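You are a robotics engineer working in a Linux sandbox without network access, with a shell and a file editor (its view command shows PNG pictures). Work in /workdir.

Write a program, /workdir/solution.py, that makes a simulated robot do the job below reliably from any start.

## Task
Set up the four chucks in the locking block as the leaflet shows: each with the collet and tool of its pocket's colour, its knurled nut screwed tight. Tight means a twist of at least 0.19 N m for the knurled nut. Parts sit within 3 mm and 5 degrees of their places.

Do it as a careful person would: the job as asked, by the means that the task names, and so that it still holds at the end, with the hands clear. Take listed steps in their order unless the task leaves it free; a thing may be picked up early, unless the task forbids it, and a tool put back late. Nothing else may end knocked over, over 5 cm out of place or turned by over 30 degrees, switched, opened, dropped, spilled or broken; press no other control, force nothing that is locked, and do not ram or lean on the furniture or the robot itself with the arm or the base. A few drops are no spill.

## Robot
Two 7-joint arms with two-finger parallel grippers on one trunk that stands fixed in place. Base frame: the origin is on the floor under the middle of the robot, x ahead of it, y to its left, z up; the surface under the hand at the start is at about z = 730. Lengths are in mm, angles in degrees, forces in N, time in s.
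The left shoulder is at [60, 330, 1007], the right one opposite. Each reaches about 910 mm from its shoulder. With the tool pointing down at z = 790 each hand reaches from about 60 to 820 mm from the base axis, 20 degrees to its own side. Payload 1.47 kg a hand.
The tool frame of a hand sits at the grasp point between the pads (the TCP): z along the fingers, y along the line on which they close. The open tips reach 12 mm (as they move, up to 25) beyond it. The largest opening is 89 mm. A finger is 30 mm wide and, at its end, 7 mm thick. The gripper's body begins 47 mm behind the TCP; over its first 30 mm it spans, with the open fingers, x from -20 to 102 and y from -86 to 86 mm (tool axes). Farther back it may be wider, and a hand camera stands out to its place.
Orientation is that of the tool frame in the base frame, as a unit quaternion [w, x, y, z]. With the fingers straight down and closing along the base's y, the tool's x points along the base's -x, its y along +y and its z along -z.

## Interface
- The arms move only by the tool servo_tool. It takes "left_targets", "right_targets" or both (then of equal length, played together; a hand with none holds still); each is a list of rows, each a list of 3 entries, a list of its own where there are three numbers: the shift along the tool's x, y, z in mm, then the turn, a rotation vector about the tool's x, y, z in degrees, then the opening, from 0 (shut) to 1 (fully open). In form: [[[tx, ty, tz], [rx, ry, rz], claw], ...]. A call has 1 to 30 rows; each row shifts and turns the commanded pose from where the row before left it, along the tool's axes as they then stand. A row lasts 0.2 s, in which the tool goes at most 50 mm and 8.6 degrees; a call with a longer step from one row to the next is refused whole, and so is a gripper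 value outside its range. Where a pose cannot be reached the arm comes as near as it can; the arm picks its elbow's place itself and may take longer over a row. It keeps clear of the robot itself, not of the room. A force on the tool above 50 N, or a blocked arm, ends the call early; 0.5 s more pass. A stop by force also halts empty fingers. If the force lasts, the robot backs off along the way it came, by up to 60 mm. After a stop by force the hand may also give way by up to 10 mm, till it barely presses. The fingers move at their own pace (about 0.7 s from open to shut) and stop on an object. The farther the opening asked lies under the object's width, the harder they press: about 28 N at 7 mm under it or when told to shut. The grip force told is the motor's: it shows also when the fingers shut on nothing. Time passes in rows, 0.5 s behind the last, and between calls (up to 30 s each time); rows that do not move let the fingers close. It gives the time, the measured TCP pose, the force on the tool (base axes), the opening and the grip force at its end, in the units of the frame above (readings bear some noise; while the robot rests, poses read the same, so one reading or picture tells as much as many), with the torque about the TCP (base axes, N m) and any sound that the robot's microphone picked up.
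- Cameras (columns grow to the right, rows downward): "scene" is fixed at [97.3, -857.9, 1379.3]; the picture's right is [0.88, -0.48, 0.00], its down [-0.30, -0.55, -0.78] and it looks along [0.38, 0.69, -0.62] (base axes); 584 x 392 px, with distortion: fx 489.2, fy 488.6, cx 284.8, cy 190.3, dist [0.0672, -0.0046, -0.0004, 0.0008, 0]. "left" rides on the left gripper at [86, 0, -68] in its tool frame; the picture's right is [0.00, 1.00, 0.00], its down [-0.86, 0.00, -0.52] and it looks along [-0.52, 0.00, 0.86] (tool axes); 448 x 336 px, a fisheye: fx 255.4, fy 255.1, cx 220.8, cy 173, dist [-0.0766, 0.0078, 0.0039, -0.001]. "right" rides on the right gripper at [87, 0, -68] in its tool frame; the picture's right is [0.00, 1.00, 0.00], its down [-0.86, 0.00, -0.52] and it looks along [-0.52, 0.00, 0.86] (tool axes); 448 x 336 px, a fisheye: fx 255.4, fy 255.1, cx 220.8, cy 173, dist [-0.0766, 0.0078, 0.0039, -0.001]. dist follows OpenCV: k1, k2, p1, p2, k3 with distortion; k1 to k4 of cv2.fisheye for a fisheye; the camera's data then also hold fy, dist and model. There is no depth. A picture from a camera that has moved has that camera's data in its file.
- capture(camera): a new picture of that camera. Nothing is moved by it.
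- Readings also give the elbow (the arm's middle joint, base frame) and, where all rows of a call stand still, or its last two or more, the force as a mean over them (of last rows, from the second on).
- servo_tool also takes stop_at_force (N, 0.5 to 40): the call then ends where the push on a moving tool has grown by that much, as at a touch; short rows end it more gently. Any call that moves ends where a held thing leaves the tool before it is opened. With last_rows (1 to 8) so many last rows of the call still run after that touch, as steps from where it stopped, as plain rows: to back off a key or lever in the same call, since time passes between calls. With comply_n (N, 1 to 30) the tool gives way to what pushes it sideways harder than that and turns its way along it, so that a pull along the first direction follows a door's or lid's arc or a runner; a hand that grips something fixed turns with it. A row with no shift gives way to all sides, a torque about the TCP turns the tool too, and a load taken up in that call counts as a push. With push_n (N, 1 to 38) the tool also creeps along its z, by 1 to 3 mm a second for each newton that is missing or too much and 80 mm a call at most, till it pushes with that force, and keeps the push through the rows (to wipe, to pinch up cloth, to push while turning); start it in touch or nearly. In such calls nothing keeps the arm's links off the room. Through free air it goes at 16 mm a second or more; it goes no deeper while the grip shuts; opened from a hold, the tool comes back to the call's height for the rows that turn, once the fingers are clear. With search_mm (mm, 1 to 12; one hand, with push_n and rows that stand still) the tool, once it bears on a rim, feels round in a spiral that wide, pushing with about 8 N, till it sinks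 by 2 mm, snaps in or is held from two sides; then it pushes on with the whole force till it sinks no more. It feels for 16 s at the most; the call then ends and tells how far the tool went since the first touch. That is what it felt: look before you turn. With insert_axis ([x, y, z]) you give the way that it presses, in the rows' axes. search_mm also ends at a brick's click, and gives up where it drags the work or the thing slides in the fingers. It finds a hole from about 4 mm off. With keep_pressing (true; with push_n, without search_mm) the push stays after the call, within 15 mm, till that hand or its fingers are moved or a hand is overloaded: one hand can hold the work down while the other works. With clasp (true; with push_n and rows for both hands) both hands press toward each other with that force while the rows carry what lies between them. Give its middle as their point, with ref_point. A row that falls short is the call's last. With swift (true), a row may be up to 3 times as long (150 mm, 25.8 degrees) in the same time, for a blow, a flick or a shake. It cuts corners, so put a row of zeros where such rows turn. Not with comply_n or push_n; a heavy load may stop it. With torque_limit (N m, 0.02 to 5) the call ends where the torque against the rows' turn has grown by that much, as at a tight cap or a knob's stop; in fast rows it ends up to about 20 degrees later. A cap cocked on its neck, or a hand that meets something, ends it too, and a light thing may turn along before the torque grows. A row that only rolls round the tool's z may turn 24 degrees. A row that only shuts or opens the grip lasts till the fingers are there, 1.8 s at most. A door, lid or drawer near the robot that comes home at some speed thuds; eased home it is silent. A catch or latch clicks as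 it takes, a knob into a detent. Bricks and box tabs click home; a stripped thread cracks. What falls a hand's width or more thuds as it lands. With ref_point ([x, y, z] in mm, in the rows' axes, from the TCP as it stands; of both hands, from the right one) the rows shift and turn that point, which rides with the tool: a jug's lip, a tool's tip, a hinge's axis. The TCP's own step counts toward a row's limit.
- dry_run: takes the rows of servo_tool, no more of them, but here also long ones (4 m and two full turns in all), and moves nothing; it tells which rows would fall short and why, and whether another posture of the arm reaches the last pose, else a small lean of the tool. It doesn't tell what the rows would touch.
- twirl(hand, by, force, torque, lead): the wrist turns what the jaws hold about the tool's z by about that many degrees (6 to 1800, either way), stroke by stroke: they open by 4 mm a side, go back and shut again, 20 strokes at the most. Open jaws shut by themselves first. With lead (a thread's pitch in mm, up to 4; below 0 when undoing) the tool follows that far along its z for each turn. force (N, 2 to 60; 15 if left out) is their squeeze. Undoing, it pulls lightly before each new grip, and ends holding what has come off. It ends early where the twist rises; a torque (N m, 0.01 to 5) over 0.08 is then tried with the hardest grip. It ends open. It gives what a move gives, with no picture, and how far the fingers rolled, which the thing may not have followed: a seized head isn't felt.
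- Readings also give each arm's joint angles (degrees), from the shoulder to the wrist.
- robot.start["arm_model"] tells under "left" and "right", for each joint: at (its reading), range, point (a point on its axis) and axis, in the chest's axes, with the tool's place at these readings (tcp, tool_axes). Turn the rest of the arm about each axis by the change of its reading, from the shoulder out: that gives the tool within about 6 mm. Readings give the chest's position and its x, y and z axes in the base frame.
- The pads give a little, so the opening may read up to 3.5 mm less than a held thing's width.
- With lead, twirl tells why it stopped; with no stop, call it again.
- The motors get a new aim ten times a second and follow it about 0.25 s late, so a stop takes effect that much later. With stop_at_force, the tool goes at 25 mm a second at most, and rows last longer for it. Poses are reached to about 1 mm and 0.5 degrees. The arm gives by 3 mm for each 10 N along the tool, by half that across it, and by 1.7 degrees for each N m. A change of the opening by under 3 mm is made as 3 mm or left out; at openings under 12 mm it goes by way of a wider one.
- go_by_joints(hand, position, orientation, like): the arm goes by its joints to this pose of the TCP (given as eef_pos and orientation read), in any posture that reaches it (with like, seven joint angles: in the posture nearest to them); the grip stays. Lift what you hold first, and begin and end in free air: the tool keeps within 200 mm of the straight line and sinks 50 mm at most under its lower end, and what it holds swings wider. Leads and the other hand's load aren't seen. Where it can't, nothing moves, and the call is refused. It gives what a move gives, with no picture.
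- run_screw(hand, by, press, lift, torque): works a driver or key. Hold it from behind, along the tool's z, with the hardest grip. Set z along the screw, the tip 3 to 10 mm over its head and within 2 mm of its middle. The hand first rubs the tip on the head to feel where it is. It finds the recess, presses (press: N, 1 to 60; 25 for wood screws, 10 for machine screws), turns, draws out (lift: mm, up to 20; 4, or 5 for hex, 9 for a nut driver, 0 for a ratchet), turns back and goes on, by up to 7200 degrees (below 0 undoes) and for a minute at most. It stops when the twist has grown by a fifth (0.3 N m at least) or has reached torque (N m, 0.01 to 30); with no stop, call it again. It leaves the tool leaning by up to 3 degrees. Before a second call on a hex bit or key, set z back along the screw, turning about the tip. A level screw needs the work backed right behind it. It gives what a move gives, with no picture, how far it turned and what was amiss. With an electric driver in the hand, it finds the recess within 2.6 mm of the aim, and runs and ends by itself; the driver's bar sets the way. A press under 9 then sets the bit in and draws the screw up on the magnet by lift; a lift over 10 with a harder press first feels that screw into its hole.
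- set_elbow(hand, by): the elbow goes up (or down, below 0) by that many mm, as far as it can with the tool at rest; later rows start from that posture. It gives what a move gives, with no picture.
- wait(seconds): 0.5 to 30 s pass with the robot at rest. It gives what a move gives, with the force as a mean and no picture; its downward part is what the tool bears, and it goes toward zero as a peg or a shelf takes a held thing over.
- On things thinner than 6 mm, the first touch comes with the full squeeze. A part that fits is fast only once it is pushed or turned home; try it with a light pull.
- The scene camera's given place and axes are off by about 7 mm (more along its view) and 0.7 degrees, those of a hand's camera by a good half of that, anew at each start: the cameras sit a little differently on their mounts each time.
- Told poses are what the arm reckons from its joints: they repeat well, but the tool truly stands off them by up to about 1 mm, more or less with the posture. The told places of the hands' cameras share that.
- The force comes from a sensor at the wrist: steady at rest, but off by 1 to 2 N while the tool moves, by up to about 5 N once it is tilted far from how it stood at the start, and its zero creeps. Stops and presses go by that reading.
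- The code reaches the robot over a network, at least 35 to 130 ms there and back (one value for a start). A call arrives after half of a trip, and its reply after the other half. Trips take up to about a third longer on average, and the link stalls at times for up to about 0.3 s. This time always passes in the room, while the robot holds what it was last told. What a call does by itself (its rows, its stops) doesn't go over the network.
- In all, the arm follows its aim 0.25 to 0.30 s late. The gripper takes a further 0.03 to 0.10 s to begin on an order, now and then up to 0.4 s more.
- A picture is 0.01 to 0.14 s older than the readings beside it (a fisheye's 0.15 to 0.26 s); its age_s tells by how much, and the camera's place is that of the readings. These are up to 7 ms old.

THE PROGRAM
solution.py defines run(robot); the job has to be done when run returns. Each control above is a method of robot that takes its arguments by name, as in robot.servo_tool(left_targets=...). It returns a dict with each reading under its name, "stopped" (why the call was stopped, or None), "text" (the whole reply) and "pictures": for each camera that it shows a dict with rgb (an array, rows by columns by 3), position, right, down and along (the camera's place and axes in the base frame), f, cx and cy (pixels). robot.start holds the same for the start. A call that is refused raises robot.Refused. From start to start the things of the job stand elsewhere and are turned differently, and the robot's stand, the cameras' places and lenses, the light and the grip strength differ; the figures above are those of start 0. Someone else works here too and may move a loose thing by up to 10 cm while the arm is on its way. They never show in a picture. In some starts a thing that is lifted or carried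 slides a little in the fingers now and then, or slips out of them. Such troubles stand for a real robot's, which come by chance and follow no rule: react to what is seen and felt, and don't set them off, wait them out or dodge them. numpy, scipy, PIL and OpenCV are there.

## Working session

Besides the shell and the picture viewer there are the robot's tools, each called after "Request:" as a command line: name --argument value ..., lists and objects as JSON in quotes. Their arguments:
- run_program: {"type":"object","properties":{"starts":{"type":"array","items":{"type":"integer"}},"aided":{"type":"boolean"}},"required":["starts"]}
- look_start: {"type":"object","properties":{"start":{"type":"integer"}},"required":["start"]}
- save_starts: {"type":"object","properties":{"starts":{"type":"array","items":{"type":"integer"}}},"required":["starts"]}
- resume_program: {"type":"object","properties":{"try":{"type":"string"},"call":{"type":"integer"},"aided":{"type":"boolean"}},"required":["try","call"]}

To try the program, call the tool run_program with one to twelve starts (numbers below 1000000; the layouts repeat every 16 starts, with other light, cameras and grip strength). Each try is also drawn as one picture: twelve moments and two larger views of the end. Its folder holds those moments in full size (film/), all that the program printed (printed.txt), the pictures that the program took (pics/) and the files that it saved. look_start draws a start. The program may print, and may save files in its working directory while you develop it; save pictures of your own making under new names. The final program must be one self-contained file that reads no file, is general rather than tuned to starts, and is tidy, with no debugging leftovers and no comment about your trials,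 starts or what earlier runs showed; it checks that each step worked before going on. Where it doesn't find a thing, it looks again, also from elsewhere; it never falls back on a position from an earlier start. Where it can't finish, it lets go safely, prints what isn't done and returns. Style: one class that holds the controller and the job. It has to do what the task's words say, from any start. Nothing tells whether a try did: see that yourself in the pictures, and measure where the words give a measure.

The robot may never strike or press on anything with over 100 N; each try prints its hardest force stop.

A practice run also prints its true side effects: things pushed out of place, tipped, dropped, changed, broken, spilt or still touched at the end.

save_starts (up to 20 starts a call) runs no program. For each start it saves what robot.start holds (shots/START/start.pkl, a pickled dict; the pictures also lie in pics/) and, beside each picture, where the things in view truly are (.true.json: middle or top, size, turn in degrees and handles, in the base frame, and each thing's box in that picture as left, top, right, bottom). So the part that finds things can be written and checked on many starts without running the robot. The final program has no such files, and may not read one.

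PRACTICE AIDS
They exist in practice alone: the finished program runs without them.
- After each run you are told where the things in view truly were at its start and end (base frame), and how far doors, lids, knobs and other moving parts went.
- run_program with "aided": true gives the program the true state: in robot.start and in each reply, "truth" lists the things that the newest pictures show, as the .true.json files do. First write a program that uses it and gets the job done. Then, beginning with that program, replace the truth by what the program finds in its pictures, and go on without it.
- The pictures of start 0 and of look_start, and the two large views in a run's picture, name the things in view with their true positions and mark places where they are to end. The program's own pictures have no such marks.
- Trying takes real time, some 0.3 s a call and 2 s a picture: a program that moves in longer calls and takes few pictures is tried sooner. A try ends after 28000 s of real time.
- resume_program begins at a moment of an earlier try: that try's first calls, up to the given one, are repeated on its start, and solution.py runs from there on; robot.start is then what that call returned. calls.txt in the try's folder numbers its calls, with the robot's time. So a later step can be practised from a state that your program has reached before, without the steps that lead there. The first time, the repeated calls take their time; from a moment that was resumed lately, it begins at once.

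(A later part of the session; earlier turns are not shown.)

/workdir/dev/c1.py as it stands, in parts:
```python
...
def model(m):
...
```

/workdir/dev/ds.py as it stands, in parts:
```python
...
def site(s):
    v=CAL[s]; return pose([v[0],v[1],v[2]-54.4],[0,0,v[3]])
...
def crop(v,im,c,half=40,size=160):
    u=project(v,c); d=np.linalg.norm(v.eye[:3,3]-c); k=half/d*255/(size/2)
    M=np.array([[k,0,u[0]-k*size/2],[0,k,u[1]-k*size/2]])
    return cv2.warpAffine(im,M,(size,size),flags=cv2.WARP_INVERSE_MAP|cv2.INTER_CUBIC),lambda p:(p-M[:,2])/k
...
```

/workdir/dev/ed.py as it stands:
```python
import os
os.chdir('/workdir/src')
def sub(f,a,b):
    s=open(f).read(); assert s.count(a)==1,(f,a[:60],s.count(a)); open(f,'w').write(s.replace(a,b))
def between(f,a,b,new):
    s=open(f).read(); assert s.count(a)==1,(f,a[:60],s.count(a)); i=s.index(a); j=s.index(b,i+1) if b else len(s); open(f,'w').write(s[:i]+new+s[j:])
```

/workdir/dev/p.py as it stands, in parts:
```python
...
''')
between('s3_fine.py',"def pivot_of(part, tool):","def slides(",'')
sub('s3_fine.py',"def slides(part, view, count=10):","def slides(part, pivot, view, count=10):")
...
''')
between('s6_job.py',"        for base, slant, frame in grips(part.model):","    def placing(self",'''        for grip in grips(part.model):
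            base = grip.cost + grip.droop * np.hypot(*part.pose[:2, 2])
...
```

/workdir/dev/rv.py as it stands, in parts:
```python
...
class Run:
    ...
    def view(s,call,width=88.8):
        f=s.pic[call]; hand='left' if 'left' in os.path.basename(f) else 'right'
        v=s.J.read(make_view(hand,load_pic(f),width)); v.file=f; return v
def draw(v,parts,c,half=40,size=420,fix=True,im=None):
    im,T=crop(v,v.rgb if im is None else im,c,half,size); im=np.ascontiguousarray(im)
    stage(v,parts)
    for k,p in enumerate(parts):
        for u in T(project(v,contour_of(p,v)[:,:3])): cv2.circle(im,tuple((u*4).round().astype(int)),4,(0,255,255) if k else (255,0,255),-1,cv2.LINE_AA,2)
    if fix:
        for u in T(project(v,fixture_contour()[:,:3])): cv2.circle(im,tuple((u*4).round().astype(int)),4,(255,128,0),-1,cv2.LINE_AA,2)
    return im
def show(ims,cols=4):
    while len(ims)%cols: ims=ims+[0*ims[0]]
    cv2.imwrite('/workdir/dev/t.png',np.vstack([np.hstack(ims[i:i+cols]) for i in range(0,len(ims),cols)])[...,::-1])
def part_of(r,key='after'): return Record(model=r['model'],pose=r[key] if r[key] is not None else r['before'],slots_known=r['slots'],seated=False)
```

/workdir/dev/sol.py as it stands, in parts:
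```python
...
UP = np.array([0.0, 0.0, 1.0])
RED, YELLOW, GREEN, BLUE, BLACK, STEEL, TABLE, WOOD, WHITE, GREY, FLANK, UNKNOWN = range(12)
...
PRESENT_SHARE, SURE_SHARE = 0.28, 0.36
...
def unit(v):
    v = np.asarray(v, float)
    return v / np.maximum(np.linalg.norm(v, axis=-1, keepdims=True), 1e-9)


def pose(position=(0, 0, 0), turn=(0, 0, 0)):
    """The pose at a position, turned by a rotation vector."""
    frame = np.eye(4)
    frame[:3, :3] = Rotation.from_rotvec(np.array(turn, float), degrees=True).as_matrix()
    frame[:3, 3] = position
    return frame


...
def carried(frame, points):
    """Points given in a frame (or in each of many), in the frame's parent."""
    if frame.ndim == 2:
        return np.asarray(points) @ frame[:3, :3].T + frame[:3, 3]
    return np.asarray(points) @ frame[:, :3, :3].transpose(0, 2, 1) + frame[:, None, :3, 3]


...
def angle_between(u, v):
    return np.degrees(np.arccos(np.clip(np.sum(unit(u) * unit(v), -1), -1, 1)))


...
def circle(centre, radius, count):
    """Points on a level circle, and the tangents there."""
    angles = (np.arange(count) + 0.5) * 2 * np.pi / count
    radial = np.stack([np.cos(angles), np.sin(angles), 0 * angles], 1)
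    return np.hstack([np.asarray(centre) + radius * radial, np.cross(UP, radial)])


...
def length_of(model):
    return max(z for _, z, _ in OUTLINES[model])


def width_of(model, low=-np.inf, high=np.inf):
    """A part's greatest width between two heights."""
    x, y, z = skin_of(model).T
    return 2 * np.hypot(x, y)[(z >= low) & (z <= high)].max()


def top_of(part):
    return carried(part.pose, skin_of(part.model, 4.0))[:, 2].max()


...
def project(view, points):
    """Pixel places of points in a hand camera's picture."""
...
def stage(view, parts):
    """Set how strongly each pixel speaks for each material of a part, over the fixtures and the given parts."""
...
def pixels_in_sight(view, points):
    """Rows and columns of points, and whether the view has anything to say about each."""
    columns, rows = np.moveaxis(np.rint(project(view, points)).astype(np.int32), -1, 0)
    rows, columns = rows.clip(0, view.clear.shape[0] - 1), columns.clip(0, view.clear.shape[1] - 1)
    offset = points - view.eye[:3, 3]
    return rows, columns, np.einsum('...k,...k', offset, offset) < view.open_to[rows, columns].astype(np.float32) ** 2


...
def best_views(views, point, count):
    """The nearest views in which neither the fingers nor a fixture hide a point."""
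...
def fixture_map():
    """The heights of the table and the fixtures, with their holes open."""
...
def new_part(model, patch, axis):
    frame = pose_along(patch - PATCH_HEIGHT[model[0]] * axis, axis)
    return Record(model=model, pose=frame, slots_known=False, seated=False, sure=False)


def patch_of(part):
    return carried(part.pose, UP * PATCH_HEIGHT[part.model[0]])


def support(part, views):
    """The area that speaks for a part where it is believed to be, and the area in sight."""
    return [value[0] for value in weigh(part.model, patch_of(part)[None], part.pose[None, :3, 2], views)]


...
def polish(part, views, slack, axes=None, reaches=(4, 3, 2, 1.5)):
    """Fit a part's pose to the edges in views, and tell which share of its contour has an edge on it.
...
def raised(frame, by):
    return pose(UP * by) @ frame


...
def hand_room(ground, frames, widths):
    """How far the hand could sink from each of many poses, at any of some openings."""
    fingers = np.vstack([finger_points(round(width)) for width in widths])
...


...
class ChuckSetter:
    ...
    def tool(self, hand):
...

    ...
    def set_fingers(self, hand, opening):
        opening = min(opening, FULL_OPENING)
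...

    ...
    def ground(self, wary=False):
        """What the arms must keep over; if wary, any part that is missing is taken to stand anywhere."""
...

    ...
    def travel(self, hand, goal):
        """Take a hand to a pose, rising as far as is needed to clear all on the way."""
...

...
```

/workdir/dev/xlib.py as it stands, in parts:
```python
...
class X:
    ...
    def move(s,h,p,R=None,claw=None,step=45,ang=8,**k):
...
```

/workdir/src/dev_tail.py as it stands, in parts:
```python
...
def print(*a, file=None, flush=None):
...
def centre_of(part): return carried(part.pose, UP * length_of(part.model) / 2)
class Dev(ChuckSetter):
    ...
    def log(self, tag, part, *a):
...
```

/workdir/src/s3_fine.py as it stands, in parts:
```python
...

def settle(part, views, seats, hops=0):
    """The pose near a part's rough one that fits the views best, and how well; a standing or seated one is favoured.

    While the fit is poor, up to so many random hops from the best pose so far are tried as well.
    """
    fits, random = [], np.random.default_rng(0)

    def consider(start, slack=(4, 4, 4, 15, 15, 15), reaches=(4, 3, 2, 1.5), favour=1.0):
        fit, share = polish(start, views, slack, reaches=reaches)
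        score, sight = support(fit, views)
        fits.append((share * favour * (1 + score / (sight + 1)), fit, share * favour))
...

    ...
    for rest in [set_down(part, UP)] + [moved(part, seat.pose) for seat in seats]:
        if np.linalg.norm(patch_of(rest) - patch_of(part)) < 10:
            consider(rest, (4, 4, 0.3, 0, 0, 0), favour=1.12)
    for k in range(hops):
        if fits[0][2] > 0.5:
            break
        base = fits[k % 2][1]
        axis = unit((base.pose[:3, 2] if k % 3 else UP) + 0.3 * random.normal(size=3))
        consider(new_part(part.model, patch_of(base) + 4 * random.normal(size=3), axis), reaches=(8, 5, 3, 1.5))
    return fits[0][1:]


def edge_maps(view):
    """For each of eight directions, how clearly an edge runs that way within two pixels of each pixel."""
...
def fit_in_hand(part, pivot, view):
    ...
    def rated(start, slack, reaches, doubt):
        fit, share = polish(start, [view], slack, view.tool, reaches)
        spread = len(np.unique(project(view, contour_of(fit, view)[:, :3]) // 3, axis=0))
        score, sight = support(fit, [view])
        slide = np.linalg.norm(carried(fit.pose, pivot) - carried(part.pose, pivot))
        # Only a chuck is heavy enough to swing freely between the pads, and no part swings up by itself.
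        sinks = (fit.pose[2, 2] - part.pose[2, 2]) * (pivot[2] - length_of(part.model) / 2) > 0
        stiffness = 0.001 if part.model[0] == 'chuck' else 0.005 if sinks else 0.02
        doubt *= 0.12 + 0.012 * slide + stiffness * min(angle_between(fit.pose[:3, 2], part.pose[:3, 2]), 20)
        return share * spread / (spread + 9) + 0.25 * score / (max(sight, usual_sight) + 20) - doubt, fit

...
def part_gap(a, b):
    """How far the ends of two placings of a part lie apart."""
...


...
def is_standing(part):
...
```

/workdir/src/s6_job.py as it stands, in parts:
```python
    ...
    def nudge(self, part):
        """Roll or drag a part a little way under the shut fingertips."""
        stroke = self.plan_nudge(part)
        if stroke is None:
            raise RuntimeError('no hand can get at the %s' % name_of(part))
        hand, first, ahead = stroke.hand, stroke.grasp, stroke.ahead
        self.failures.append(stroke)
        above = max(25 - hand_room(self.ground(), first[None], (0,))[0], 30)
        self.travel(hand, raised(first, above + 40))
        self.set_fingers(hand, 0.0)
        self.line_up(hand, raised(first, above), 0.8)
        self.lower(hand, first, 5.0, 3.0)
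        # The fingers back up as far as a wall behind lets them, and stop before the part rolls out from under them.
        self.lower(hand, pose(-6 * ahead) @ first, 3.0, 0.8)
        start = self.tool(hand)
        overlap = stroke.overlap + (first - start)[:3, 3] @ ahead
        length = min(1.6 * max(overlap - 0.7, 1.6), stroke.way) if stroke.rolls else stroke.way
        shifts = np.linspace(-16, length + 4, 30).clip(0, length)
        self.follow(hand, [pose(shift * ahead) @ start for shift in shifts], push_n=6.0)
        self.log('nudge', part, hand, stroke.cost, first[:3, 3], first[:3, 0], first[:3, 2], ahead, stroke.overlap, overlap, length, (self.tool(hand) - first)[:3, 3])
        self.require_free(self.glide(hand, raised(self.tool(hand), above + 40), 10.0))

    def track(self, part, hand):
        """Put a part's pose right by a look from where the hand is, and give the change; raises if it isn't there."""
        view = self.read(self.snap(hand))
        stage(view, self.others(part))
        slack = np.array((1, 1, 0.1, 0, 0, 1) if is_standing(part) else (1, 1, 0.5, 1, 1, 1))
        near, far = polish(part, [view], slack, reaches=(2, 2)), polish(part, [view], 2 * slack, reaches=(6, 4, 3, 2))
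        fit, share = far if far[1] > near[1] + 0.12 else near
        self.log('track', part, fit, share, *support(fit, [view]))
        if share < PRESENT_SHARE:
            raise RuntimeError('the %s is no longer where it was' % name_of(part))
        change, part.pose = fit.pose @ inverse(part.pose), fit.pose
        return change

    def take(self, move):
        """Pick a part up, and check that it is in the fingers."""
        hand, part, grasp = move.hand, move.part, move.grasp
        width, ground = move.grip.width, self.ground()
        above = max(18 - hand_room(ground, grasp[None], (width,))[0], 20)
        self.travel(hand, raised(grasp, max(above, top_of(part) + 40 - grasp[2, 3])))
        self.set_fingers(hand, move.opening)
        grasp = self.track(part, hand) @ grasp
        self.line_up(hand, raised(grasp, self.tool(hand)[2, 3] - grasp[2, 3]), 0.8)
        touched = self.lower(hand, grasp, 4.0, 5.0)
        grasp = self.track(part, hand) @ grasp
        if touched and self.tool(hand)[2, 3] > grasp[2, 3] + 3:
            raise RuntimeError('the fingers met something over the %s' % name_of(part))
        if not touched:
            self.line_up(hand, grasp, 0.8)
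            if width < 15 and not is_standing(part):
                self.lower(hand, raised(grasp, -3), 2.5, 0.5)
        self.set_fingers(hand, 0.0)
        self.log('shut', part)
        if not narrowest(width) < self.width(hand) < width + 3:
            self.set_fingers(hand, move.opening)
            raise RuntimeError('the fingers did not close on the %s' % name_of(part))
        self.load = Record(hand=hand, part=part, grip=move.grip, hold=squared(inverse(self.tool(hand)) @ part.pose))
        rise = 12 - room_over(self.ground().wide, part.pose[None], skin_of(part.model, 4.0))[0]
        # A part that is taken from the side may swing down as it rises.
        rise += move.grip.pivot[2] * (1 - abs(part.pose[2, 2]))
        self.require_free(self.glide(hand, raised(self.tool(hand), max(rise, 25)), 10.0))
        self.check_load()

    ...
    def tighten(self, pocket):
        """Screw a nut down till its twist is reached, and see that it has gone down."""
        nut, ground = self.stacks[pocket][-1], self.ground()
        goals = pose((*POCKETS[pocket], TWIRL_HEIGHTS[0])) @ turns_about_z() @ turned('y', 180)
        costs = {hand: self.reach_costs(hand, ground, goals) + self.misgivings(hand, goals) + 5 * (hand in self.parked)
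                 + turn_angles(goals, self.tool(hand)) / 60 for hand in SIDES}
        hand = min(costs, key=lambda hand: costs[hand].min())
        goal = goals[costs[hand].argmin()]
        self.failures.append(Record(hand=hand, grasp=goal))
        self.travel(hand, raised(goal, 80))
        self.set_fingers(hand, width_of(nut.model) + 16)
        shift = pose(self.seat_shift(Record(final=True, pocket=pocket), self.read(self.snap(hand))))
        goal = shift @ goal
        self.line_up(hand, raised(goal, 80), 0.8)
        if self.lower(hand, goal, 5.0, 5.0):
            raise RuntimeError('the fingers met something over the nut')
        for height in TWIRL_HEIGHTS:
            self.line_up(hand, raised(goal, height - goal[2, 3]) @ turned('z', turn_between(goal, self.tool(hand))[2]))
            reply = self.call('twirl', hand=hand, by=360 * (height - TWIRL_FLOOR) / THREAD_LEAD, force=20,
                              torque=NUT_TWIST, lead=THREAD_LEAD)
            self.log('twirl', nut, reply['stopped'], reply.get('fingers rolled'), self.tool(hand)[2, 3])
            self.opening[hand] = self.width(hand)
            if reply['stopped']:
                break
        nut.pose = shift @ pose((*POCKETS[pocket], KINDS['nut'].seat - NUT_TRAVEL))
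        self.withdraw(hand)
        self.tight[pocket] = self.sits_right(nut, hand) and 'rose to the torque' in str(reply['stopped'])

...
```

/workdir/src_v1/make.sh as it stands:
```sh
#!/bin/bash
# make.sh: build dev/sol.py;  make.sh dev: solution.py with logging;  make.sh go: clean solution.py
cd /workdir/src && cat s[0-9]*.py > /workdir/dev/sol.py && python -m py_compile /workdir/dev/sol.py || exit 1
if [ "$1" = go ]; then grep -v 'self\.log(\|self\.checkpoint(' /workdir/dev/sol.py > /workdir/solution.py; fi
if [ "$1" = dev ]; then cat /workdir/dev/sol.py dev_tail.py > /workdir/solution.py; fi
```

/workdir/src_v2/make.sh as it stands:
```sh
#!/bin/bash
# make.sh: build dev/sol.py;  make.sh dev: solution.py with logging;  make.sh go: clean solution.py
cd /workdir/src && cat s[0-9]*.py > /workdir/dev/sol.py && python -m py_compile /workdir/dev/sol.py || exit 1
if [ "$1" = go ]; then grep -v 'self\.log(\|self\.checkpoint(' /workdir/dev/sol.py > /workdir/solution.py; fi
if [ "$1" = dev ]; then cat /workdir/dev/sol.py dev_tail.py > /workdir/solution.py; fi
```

```bash
cd /workdir/dev; cat > q2.py <<'E'
from ed import *
sub('s3_fine.py','''def settle(part, views, seats, hops=0):
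    """The pose near a part's rough one that fits the views best, and how well; a standing or seated one is favoured.
''','''def laid_down(part):
    """The part lying level on the top, of the table or a fixture, that is nearest to its underside."""
    patch, radius = patch_of(part), width_of(part.model) / 2
    floor = min(np.unique(fixture_map()), key=lambda top: abs(top + radius - patch[2]))
    return new_part(part.model, np.append(patch[:2], floor + radius), unit(part.pose[:3, 2] * (1, 1, 0) + (1e-6, 0, 0)))


def settle(part, views, seats, hops=0):
    """The pose near a part's rough one that fits the views best, and how well; an upright or level one is favoured.
''')
sub('s3_fine.py','''        consider(new_part(part.model, patch_of(base) + 4 * random.normal(size=3), axis), reaches=(8, 5, 3, 1.5))
''','''        consider(new_part(part.model, patch_of(base) + 4 * random.normal(size=3), axis), reaches=(8, 5, 3, 1.5))
    level = laid_down(fits[0][1])
    if part.model[0] == 'tool' and part_gap(level, fits[0][1]) < 25:
        consider(level, (4, 4, 0.3, 0, 0, 6), favour=1.12)
''')
sub('s6_job.py','''        above = max(25 - hand_room(self.ground(), first[None], (0,))[0], 30)
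        self.travel(hand, raised(first, above + 40))
        self.set_fingers(hand, 0.0)
''','''        above = max(25 - hand_room(self.ground(), first[None], (0,))[0], 30)
        self.set_fingers(hand, 0.0)
        self.travel(hand, raised(first, above + 40))
''')
sub('s6_job.py','''        above = max(18 - hand_room(ground, grasp[None], (width,))[0], 20)
        self.travel(hand, raised(grasp, max(above, top_of(part) + 40 - grasp[2, 3])))
        self.set_fingers(hand, move.opening)
''','''        above = max(18 - hand_room(ground, grasp[None], (move.opening,))[0], 20)
        self.set_fingers(hand, move.opening)
        self.travel(hand, raised(grasp, max(above, top_of(part) + 40 - grasp[2, 3])))
''')
sub('s6_job.py','''        self.travel(hand, raised(goal, 80))
        self.set_fingers(hand, width_of(nut.model) + 16)
''','''        self.set_fingers(hand, width_of(nut.model) + 16)
        self.travel(hand, raised(goal, 80))
''')
sub('s6_job.py','''        self.log('track', part, fit, share, *support(fit, [view]))
        if share < PRESENT_SHARE:
''','''        score, sight = support(fit, [view])
        self.log('track', part, fit, share, score, sight)
        if share < PRESENT_SHARE and score <= 0.5 * sight:
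''')
E
python q2.py; ../src/make.sh
cat > q3.py <<'E'
# redo 'found' fits of lying tools
from rv import *
import time
R=Run(sys.argv[1]); J=R.J; off=int(sys.argv[2]) if len(sys.argv)>2 else 0
caps=sorted(R.pic)
for r in R.rec:
    if r['tag']!='found' or r['model'][0]!='tool' or r['true'] is None or r['true']['tilt']<45: continue
    c=r['pic'][0]+off; V=[R.view(k) for k in [k for k in caps if k<=c][-4:]]
    for v in V: stage(v,r['others'])
    p=part_of(r); V=best_views(V,patch_of(p),6)
    fit,share=settle(p,V,[],8); S=J.site[V[0].hand]
    print(c,len(V),'old tilt %.1f share %.2f'%(angle_between(p.pose[:3,2],UP),r['values'][0]),'-> new tilt %.1f share %.2f'%(angle_between(fit.pose[:3,2],UP),share),'true',r['true']['tilt'],'err',carried(S,centre_of(fit))-r['true']['centre'],'yaw',np.degrees(np.arctan2(*fit.pose[1::-1,2])).round(1), r['true']['yaw'],np.round(support(fit,V)))
E
OMP_NUM_THREADS=1 python q3.py 027_start103 706
```

```text
722 3 old tilt 82.6 share 0.57 -> new tilt 82.7 share 0.58 true 87 err [ 1.48 -1.02  1.63] yaw 92.0 -93.0 [444. 524.]
746 3 old tilt 82.8 share 0.56 -> new tilt 83.0 share 0.57 true 87 err [ 1.09 -0.76  2.4 ] yaw 93.9 173.0 [454. 509.]
768 3 old tilt 81.5 share 0.54 -> new tilt 81.7 share 0.54 true 87 err [ 1.43 -0.95  1.14] yaw 92.1 -172.0 [472. 525.]
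794 3 old tilt 86.6 share 0.61 -> new tilt 90.0 share 0.66 true 90 err [ 0.72 -0.33 -0.02] yaw 97.1 7.0 [466. 532.]
818 3 old tilt 85.8 share 0.60 -> new tilt 90.0 share 0.68 true 90 err [ 1.35 -1.51 -0.05] yaw 96.6 7.0 [462. 526.]
845 4 old tilt 88.1 share 0.49 -> new tilt 90.0 share 0.57 true 90 err [-0.07 -2.28 -0.11] yaw 93.9 7.0 [338. 420.]
853 4 old tilt 88.3 share 0.50 -> new tilt 90.0 share 0.56 true 90 err [-0.06 -2.29 -0.11] yaw 94.3 7.0 [331. 407.]
865 4 old tilt 89.9 share 0.55 -> new tilt 90.0 share 0.62 true 90 err [ 0.5  -1.95 -0.09] yaw 94.8 7.0 [459. 507.]
885 4 old tilt 104.2 share 0.53 -> new tilt 102.5 share 0.50 true 90 err [ 0.89 -4.93 -1.12] yaw -84.4 7.0 [353. 407.]
910 4 old tilt 86.8 share 0.54 -> new tilt 90.0 share 0.60 true 90 err [ 0.38 -1.47 -0.07] yaw 98.1 7.0 [428. 500.]
931 4 old tilt 88.9 share 0.53 -> new tilt 90.0 share 0.61 true 90 err [ 0.38 -1.9  -0.07] yaw 98.1 7.0 [415. 501.]
953 4 old tilt 86.8 share 0.54 -> new tilt 90.0 share 0.59 true 90 err [ 0.23 -2.06 -0.07] yaw 98.2 7.0 [423. 500.]
974 4 old tilt 90.4 share 0.55 -> new tilt 90.0 share 0.61 true 90 err [ 1.29 -1.79 -0.13] yaw 98.2 7.0 [422. 500.]
1063 4 old tilt 83.5 share 0.51 -> new tilt 90.0 share 0.54 true 90 err [ 0.52 -1.58 -0.11] yaw 95.4 7.0 [394. 493.]
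1092 4 old tilt 83.7 share 0.52 -> new tilt 90.0 share 0.54 true 90 err [ 1.96 -1.48 -0.02] yaw 105.2 14.0 [421. 526.]
1104 4 old tilt 84.9 share 0.56 -> new tilt 90.0 share 0.62 true 90 err [ 0.73 -1.24 -0.05] yaw 103.9 14.0 [456. 516.]
1126 4 old tilt 87.5 share 0.52 -> new tilt 90.0 share 0.55 true 90 err [ 0.14 -1.79 -0.01] yaw 105.3 14.0 [431. 516.]
1146 4 old tilt 89.4 share 0.47 -> new tilt 90.0 share 0.51 true 90 err [ 0.59 -2.05  0.  ] yaw 100.7 15.0 [327. 521.]
1169 4 old tilt 86.6 share 0.48 -> new tilt 90.0 share 0.55 true 90 err [ 1.38 -1.81  0.1 ] yaw 103.6 15.0 [424. 501.]
1196 4 old tilt 83.8 share 0.48 -> new tilt 90.0 share 0.50 true 90 err [ 0.75 -1.54  0.01] yaw 89.2 2.0 [335. 506.]
1220 4 old tilt 85.6 share 0.46 -> new tilt 90.0 share 0.54 true 90 err [ 0.21 -1.99 -0.09] yaw 92.8 2.0 [435. 521.]
1240 4 old tilt 85.7 share 0.48 -> new tilt 90.0 share 0.52 true 90 err [-0.   -2.06 -0.07] yaw 92.1 2.0 [448. 522.]
```

```bash
cd /workdir/dev; cat > q4.py <<'E'
from rv import *
R=Run('027_start103'); J=R.J; off=706
caps=sorted(R.pic); ims=[]
for r in R.rec:
    if r['tag']!='found' or r['pic'][0]+off not in (885,910): continue
    c=r['pic'][0]+off; V=[R.view(k) for k in [k for k in caps if k<=c][-4:]]
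    for v in V: stage(v,r['others'])
    p=laid_down(part_of(r))
    for sgn in (1,-1):
        q=new_part(p.model,patch_of(p),sgn*p.pose[:3,2])
        fit,share=polish(q,V,(4,4,.3,0,0,6)); print(c,sgn,share,support(fit,V),patch_of(fit),fit.pose[:3,2])
        if fit.pose[1,2]>0: good=fit
    for v in V: ims+=[crop(v,v.rgb,patch_of(good),56,460)[0]]
    if c==885:
        for v in V: ims+=[draw(v,[good],patch_of(good),56,460,False)]
show(ims)
E
OMP_NUM_THREADS=1 python q4.py
```

```text
885 1 0.47750596898976894 [np.float64(349.8298350086778), np.float64(504.5493075202604)] [89.78 31.86  2.96] [ 0.08 -1.    0.  ]
885 -1 0.4904227056635979 [np.float64(447.5773255137043), np.float64(507.4333589669967)] [89.82 31.97  2.92] [-0.11  0.99  0.  ]
910 1 0.5369950665119362 [np.float64(427.0713352051771), np.float64(500.4864046229319)] [89.81 32.02  2.93] [-0.14  0.99  0.  ]
910 -1 0.4871192051824488 [np.float64(396.10576893739966), np.float64(500.4862272677153)] [89.78 32.04  2.98] [ 0.14 -0.99  0.  ]
```

View /workdir/dev/t.png

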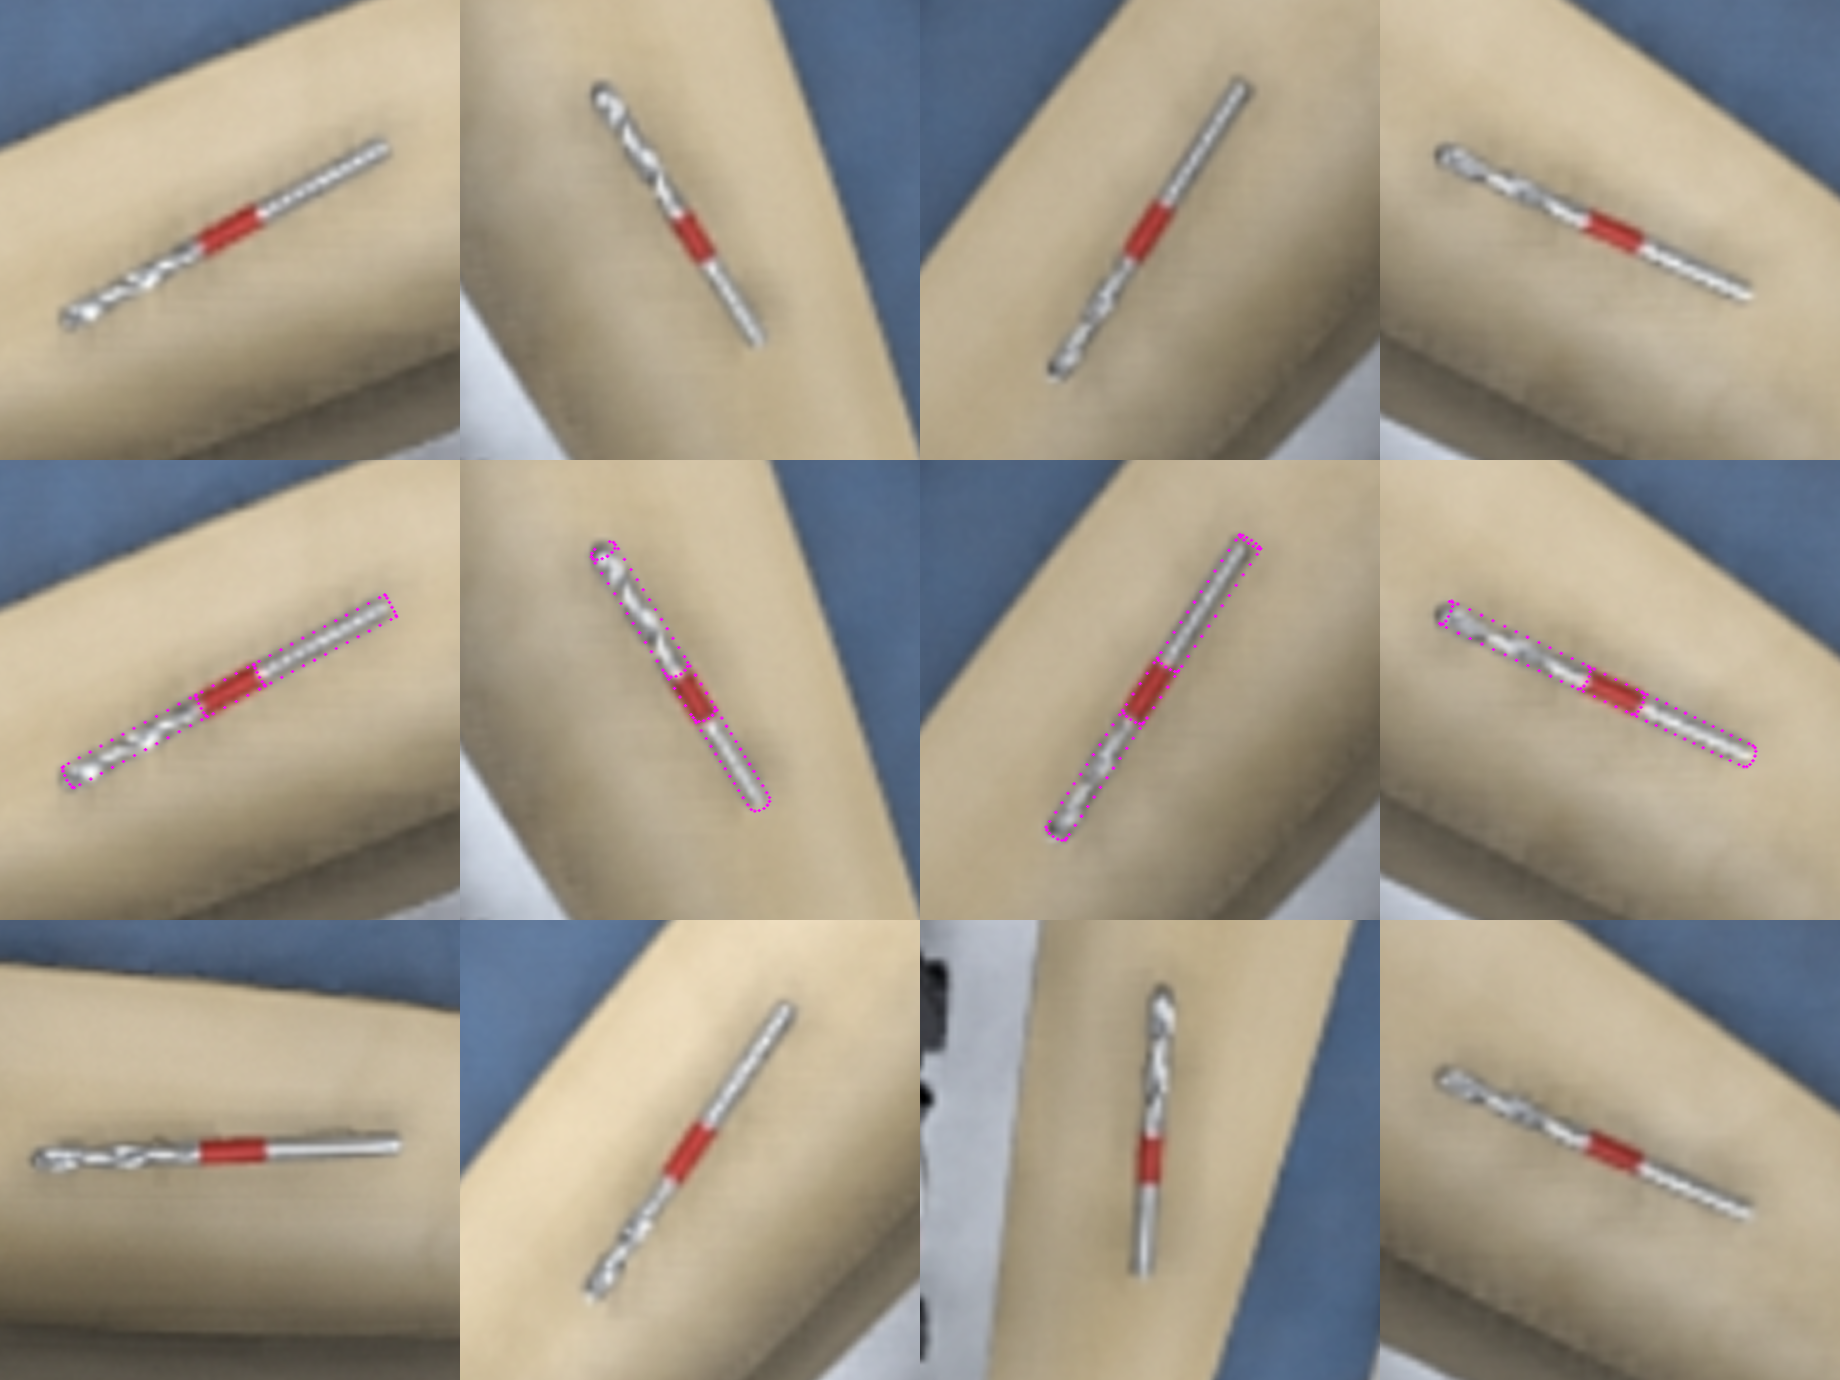

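```bash
cd /workdir/dev; cat > q5.py <<'E'
from rv import *
out=[]
for d in sorted(glob.glob('/workdir/runs/0[12]*_start*')):
    if not os.path.exists(d+'/rec.pkl') or not os.path.exists(d+'/ck_end.pkl'): continue
    try: rec=pickle.load(open(d+'/rec.pkl','rb'))
    except Exception as e: continue
    L=[(r['pic'][0],r['model'][1]) for r in rec if r['tag']=='found' and r['model'][0]=='tool' and angle_between(r['after'][:3,2],UP)>40 and r['values'][0]>0.4]
    if L: print(os.path.basename(d),L)
E
OMP_NUM_THREADS=1 python q5.py
```

```text
022_start4 [(747, 1), (850, 2), (865, 1), (888, 2), (888, 1), (942, 1)]
022_start5 [(743, 3), (757, 3)]
022_start6 [(565, 0), (611, 0)]
022_start9 [(1473, 3)]
023_start21 [(935, 0), (988, 0)]
024_start23 [(926, 1), (1065, 0), (1082, 0), (1192, 0), (1248, 1), (1311, 0)]
027_start103 [(16, 0), (40, 0), (62, 0), (88, 0), (112, 0), (139, 0), (147, 0), (159, 0), (179, 0), (204, 0), (225, 0), (247, 0), (268, 0), (357, 0), (386, 0), (398, 0), (420, 0), (440, 0), (463, 0), (490, 0), (514, 0), (534, 0)]
```

```bash
cd /workdir/dev; cat > q6.py <<'E'
from rv import *
ims=[]; D=[]
for name,calls,off in (('022_start4',(747,850,865,888,942),0),('022_start5',(743,757),0),('022_start9',(1473,),0),('024_start23',(926,1065,1082,1192,1248,1311),0),('022_start6',(565,611),0),('023_start21',(935,988),0),('027_start103',(16,40,62,88,112,139,147,159,179,204,225,357,386,440,490,534),706)):
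    R=Run(name); caps=sorted(R.pic)
    raw=pickle.load(open(R.d+'/rec.pkl','rb'))
    for r,r0 in zip(R.rec,raw):
        if r['tag']!='found' or r0['pic'][0] not in calls or r['model'][0]!='tool' or r['values'][0]<.4 or angle_between(r['after'][:3,2],UP)<40: continue
        c=r['pic'][0]+off; V=[R.view(k) for k in [k for k in caps if k<=c][-4:]]
        for v in V: stage(v,r['others'])
        p=part_of(r); V=best_views(V,patch_of(p),6)
        if not V: continue
        D.append((name,c,p,V,r['others']))
        if p.model[1]!=0:
            for v in (V*4)[:3]:
                im,T=crop(v,v.rgb,patch_of(p),56,310); im=np.ascontiguousarray(im); u=T(project(v,p.pose[:3,3]-8*p.pose[:3,2])); cv2.circle(im,tuple(u.round().astype(int)),5,(255,0,255),-1); cv2.putText(im,'%s %d'%(name,c),(3,14),0,.5,(0,255,255),1); ims.append(im)
for _,_,_,V,_ in D:
    for v in V: v.sprites={}; v.rays=None
pickle.dump(D,open('/tmp/lying.pkl','wb'))
show(ims,6)
E
OMP_NUM_THREADS=1 python q6.py; ls -la /tmp/lying.pkl
```

```text
-rw-r--r-- 1 agent agent 729805591 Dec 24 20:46 /tmp/lying.pkl
```

View /workdir/dev/t.png

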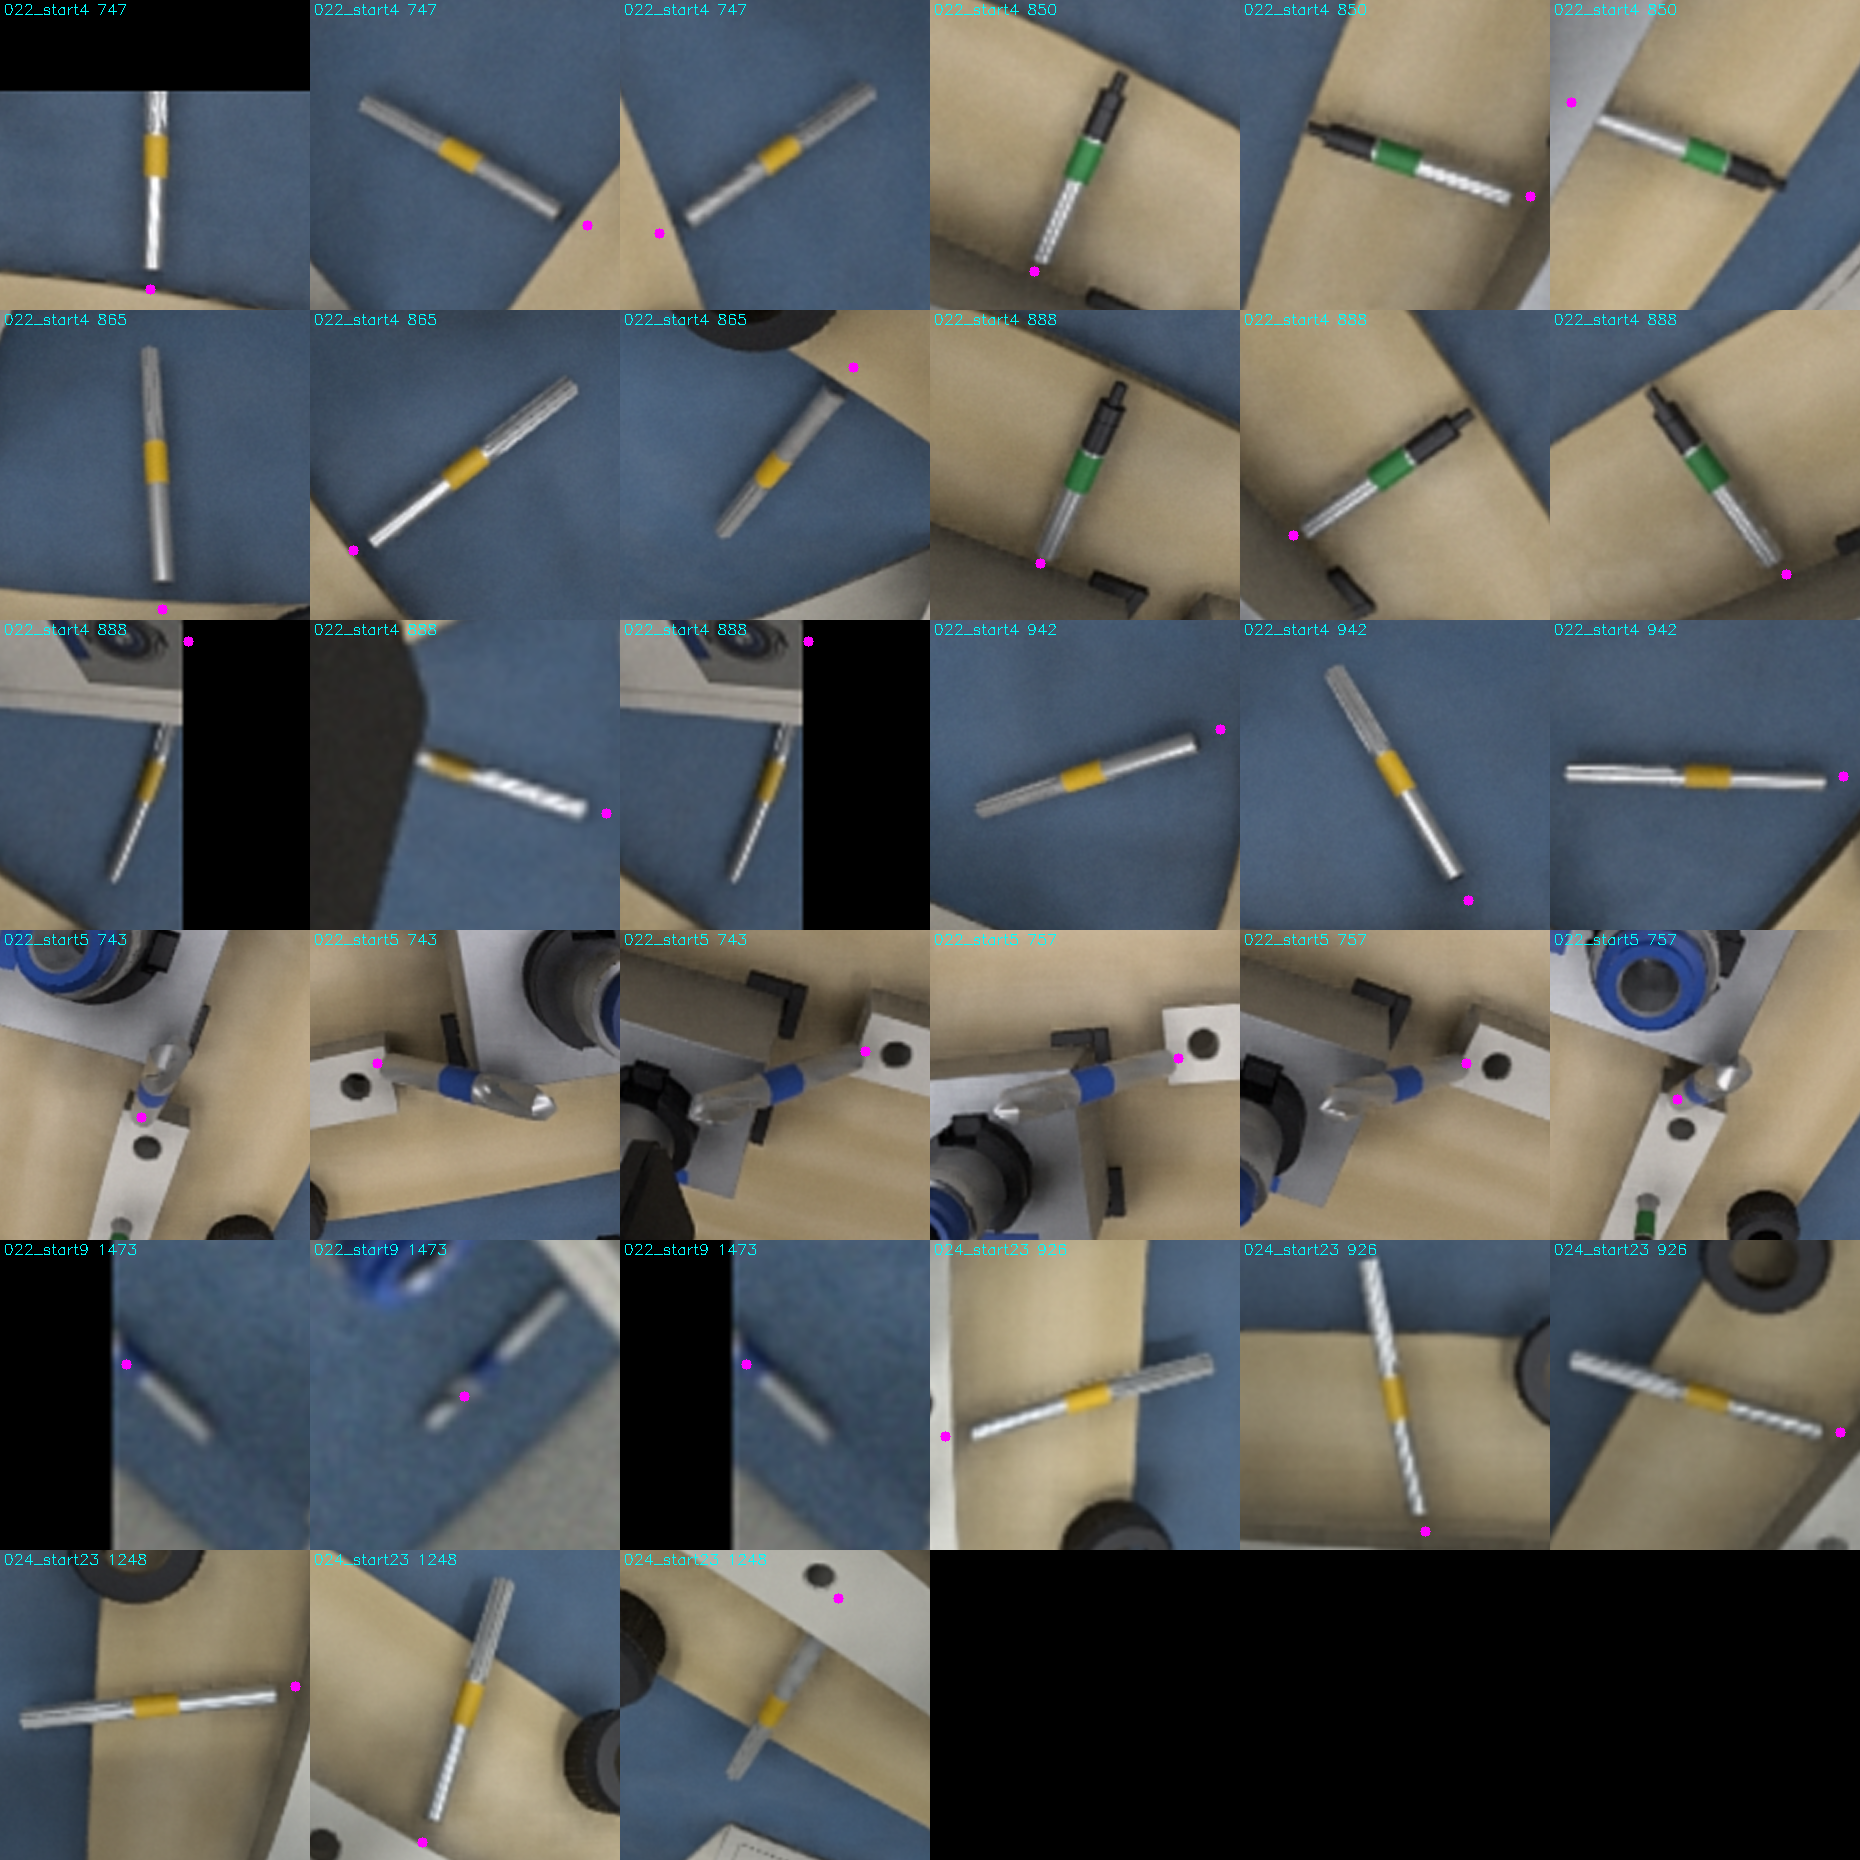

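```bash
cd /workdir/dev; cat > q2.py <<'E'
from ed import *
sub('s3_fine.py','''    level = laid_down(fits[0][1])
    if part.model[0] == 'tool' and part_gap(level, fits[0][1]) < 25:
        consider(level, (4, 4, 0.3, 0, 0, 6), favour=1.12)
''','''    if part.model[0] == 'tool' and not is_standing(fits[0][1]):
        if part_gap(laid_down(fits[0][1]), fits[0][1]) < 25:
            consider(laid_down(fits[0][1]), (4, 4, 0.3, 0, 0, 6), (6, 4, 3, 2, 1.5), favour=1.12)
        # A tool looks much the same from either end.
        twins = [new_part(part.model, patch_of(fits[0][1]), way * fits[0][1].pose[:3, 2]) for way in (1, -1)]
        return max(twins, key=lambda twin: end_marks(twin, views)), fits[0][2]
''')
sub('s3_fine.py','''def settle(part, views, seats, hops=0):''','''def end_marks(part, views):
    """How much the colour changes across the two ends of a tool."""
    ends = UP * np.array([[-1.5, 1.5], [length_of(part.model) + 1, length_of(part.model) - 2]])[..., None]
    marks = 0.0
    for view in views:
        places = carried(part.pose, ends + np.linspace(-0.7, 0.7, 3)[:, None, None, None] * UP)
        rows, columns, seen = pixels_in_sight(view, places)
        steel = view.evidence[[STEEL, BLACK]].max(0)[rows, columns]
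        marks += np.sum((steel[..., 1] - steel[..., 0]) * seen.all(-1))
    return marks


def settle(part, views, seats, hops=0):''')
E
python q2.py; ../src/make.sh
cat > q7.py <<'E'
from rv import *
D=pickle.load(open('/tmp/lying.pkl','rb'))
for name,c,p,V,oth in D:
    fit,share=settle(p,V,[],8); tw=new_part(p.model,patch_of(fit),-fit.pose[:3,2])
    sh=lambda q:polish(q,V,np.full(6,.01),reaches=(1.5,))[1]
    print(name,c,p.model[1],len(V),'same' if fit.pose[:3,2]@p.pose[:3,2]>0 else 'FLIP','tilt %.0f share %.2f'%(angle_between(fit.pose[:3,2],UP),share),'ends',end_marks(fit,V),end_marks(tw,V),'sup %.0f %.0f'%(support(fit,V)[0],support(tw,V)[0]),'sh %.3f %.3f'%(sh(fit),sh(tw)))
E
OMP_NUM_THREADS=1 python q7.py
```

```text
022_start4 747 1 4 same tilt 90 share 0.52 ends 336.0 -100.0 sup 519 498 sh 0.462 0.481
022_start4 850 2 4 same tilt 90 share 0.63 ends 263.0 0.0 sup 570 57 sh 0.558 0.397
022_start4 865 1 4 same tilt 90 share 0.55 ends 365.0 -186.0 sup 627 579 sh 0.486 0.464
022_start4 888 2 4 same tilt 90 share 0.66 ends 163.0 36.0 sup 573 71 sh 0.583 0.418
022_start4 888 1 2 same tilt 93 share 0.54 ends 163.0 65.0 sup 219 190 sh 0.529 0.417
022_start4 942 1 4 same tilt 87 share 0.49 ends 534.0 8.0 sup 603 533 sh 0.493 0.435
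022_start5 743 3 4 same tilt 40 share 0.63 ends 173.0 39.0 sup 558 418 sh 0.641 0.503
022_start5 757 3 4 FLIP tilt 139 share 0.61 ends 66.0 -28.0 sup 397 503 sh 0.458 0.610
022_start9 1473 3 2 FLIP tilt 110 share 0.66 ends 9.0 0.0 sup 23 4 sh 0.620 0.619
024_start23 926 1 4 same tilt 90 share 0.48 ends 147.0 70.0 sup 597 583 sh 0.436 0.425
024_start23 1065 0 4 FLIP tilt 133 share 0.70 ends 425.0 324.0 sup 293 294 sh 0.620 0.706
024_start23 1082 0 4 same tilt 47 share 0.71 ends 479.0 278.0 sup 337 327 sh 0.696 0.645
024_start23 1192 0 4 same tilt 90 share 0.60 ends 258.0 254.0 sup 495 473 sh 0.539 0.490
024_start23 1248 1 4 same tilt 90 share 0.51 ends 135.0 -3.0 sup 608 584 sh 0.437 0.425
024_start23 1311 0 4 same tilt 90 share 0.61 ends 429.0 210.0 sup 461 441 sh 0.549 0.516
022_start6 565 0 4 same tilt 90 share 0.51 ends 361.0 14.0 sup 469 468 sh 0.446 0.431
022_start6 611 0 4 same tilt 90 share 0.45 ends 362.0 23.0 sup 490 486 sh 0.401 0.395
023_start21 935 0 4 same tilt 90 share 0.48 ends 707.0 16.0 sup 469 434 sh 0.428 0.412
023_start21 988 0 4 same tilt 90 share 0.51 ends 841.0 84.0 sup 484 454 sh 0.454 0.429
027_start103 722 0 3 FLIP tilt 97 share 0.58 ends 355.0 174.0 sup 446 444 sh 0.501 0.584
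027_start103 746 0 3 FLIP tilt 97 share 0.57 ends 306.0 216.0 sup 443 454 sh 0.505 0.577
027_start103 768 0 3 FLIP tilt 98 share 0.54 ends 283.0 229.0 sup 463 472 sh 0.469 0.535
027_start103 794 0 3 same tilt 90 share 0.66 ends 282.0 188.0 sup 467 451 sh 0.597 0.498
027_start103 818 0 3 same tilt 90 share 0.68 ends 386.0 121.0 sup 460 436 sh 0.614 0.548
027_start103 845 0 4 same tilt 90 share 0.58 ends 577.0 212.0 sup 339 319 sh 0.506 0.475
027_start103 853 0 4 same tilt 90 share 0.56 ends 557.0 176.0 sup 325 312 sh 0.494 0.476
027_start103 865 0 4 same tilt 90 share 0.62 ends 596.0 195.0 sup 457 435 sh 0.574 0.523
027_start103 885 0 4 same tilt 103 share 0.50 ends 132.0 130.0 sup 353 351 sh 0.503 0.520
027_start103 910 0 4 same tilt 90 share 0.60 ends 732.0 180.0 sup 427 403 sh 0.530 0.485
027_start103 931 0 4 same tilt 90 share 0.62 ends 859.0 163.0 sup 416 408 sh 0.546 0.474
027_start103 1063 0 4 same tilt 90 share 0.54 ends 914.0 75.0 sup 391 377 sh 0.521 0.441
027_start103 1092 0 4 same tilt 83 share 0.51 ends 364.0 0.0 sup 417 396 sh 0.506 0.467
027_start103 1146 0 4 same tilt 90 share 0.50 ends 801.0 53.0 sup 327 306 sh 0.454 0.445
027_start103 1196 0 4 same tilt 84 share 0.47 ends 388.0 94.0 sup 353 341 sh 0.470 0.448
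027_start103 1240 0 4 same tilt 90 share 0.49 ends 860.0 50.0 sup 448 431 sh 0.453 0.404
```

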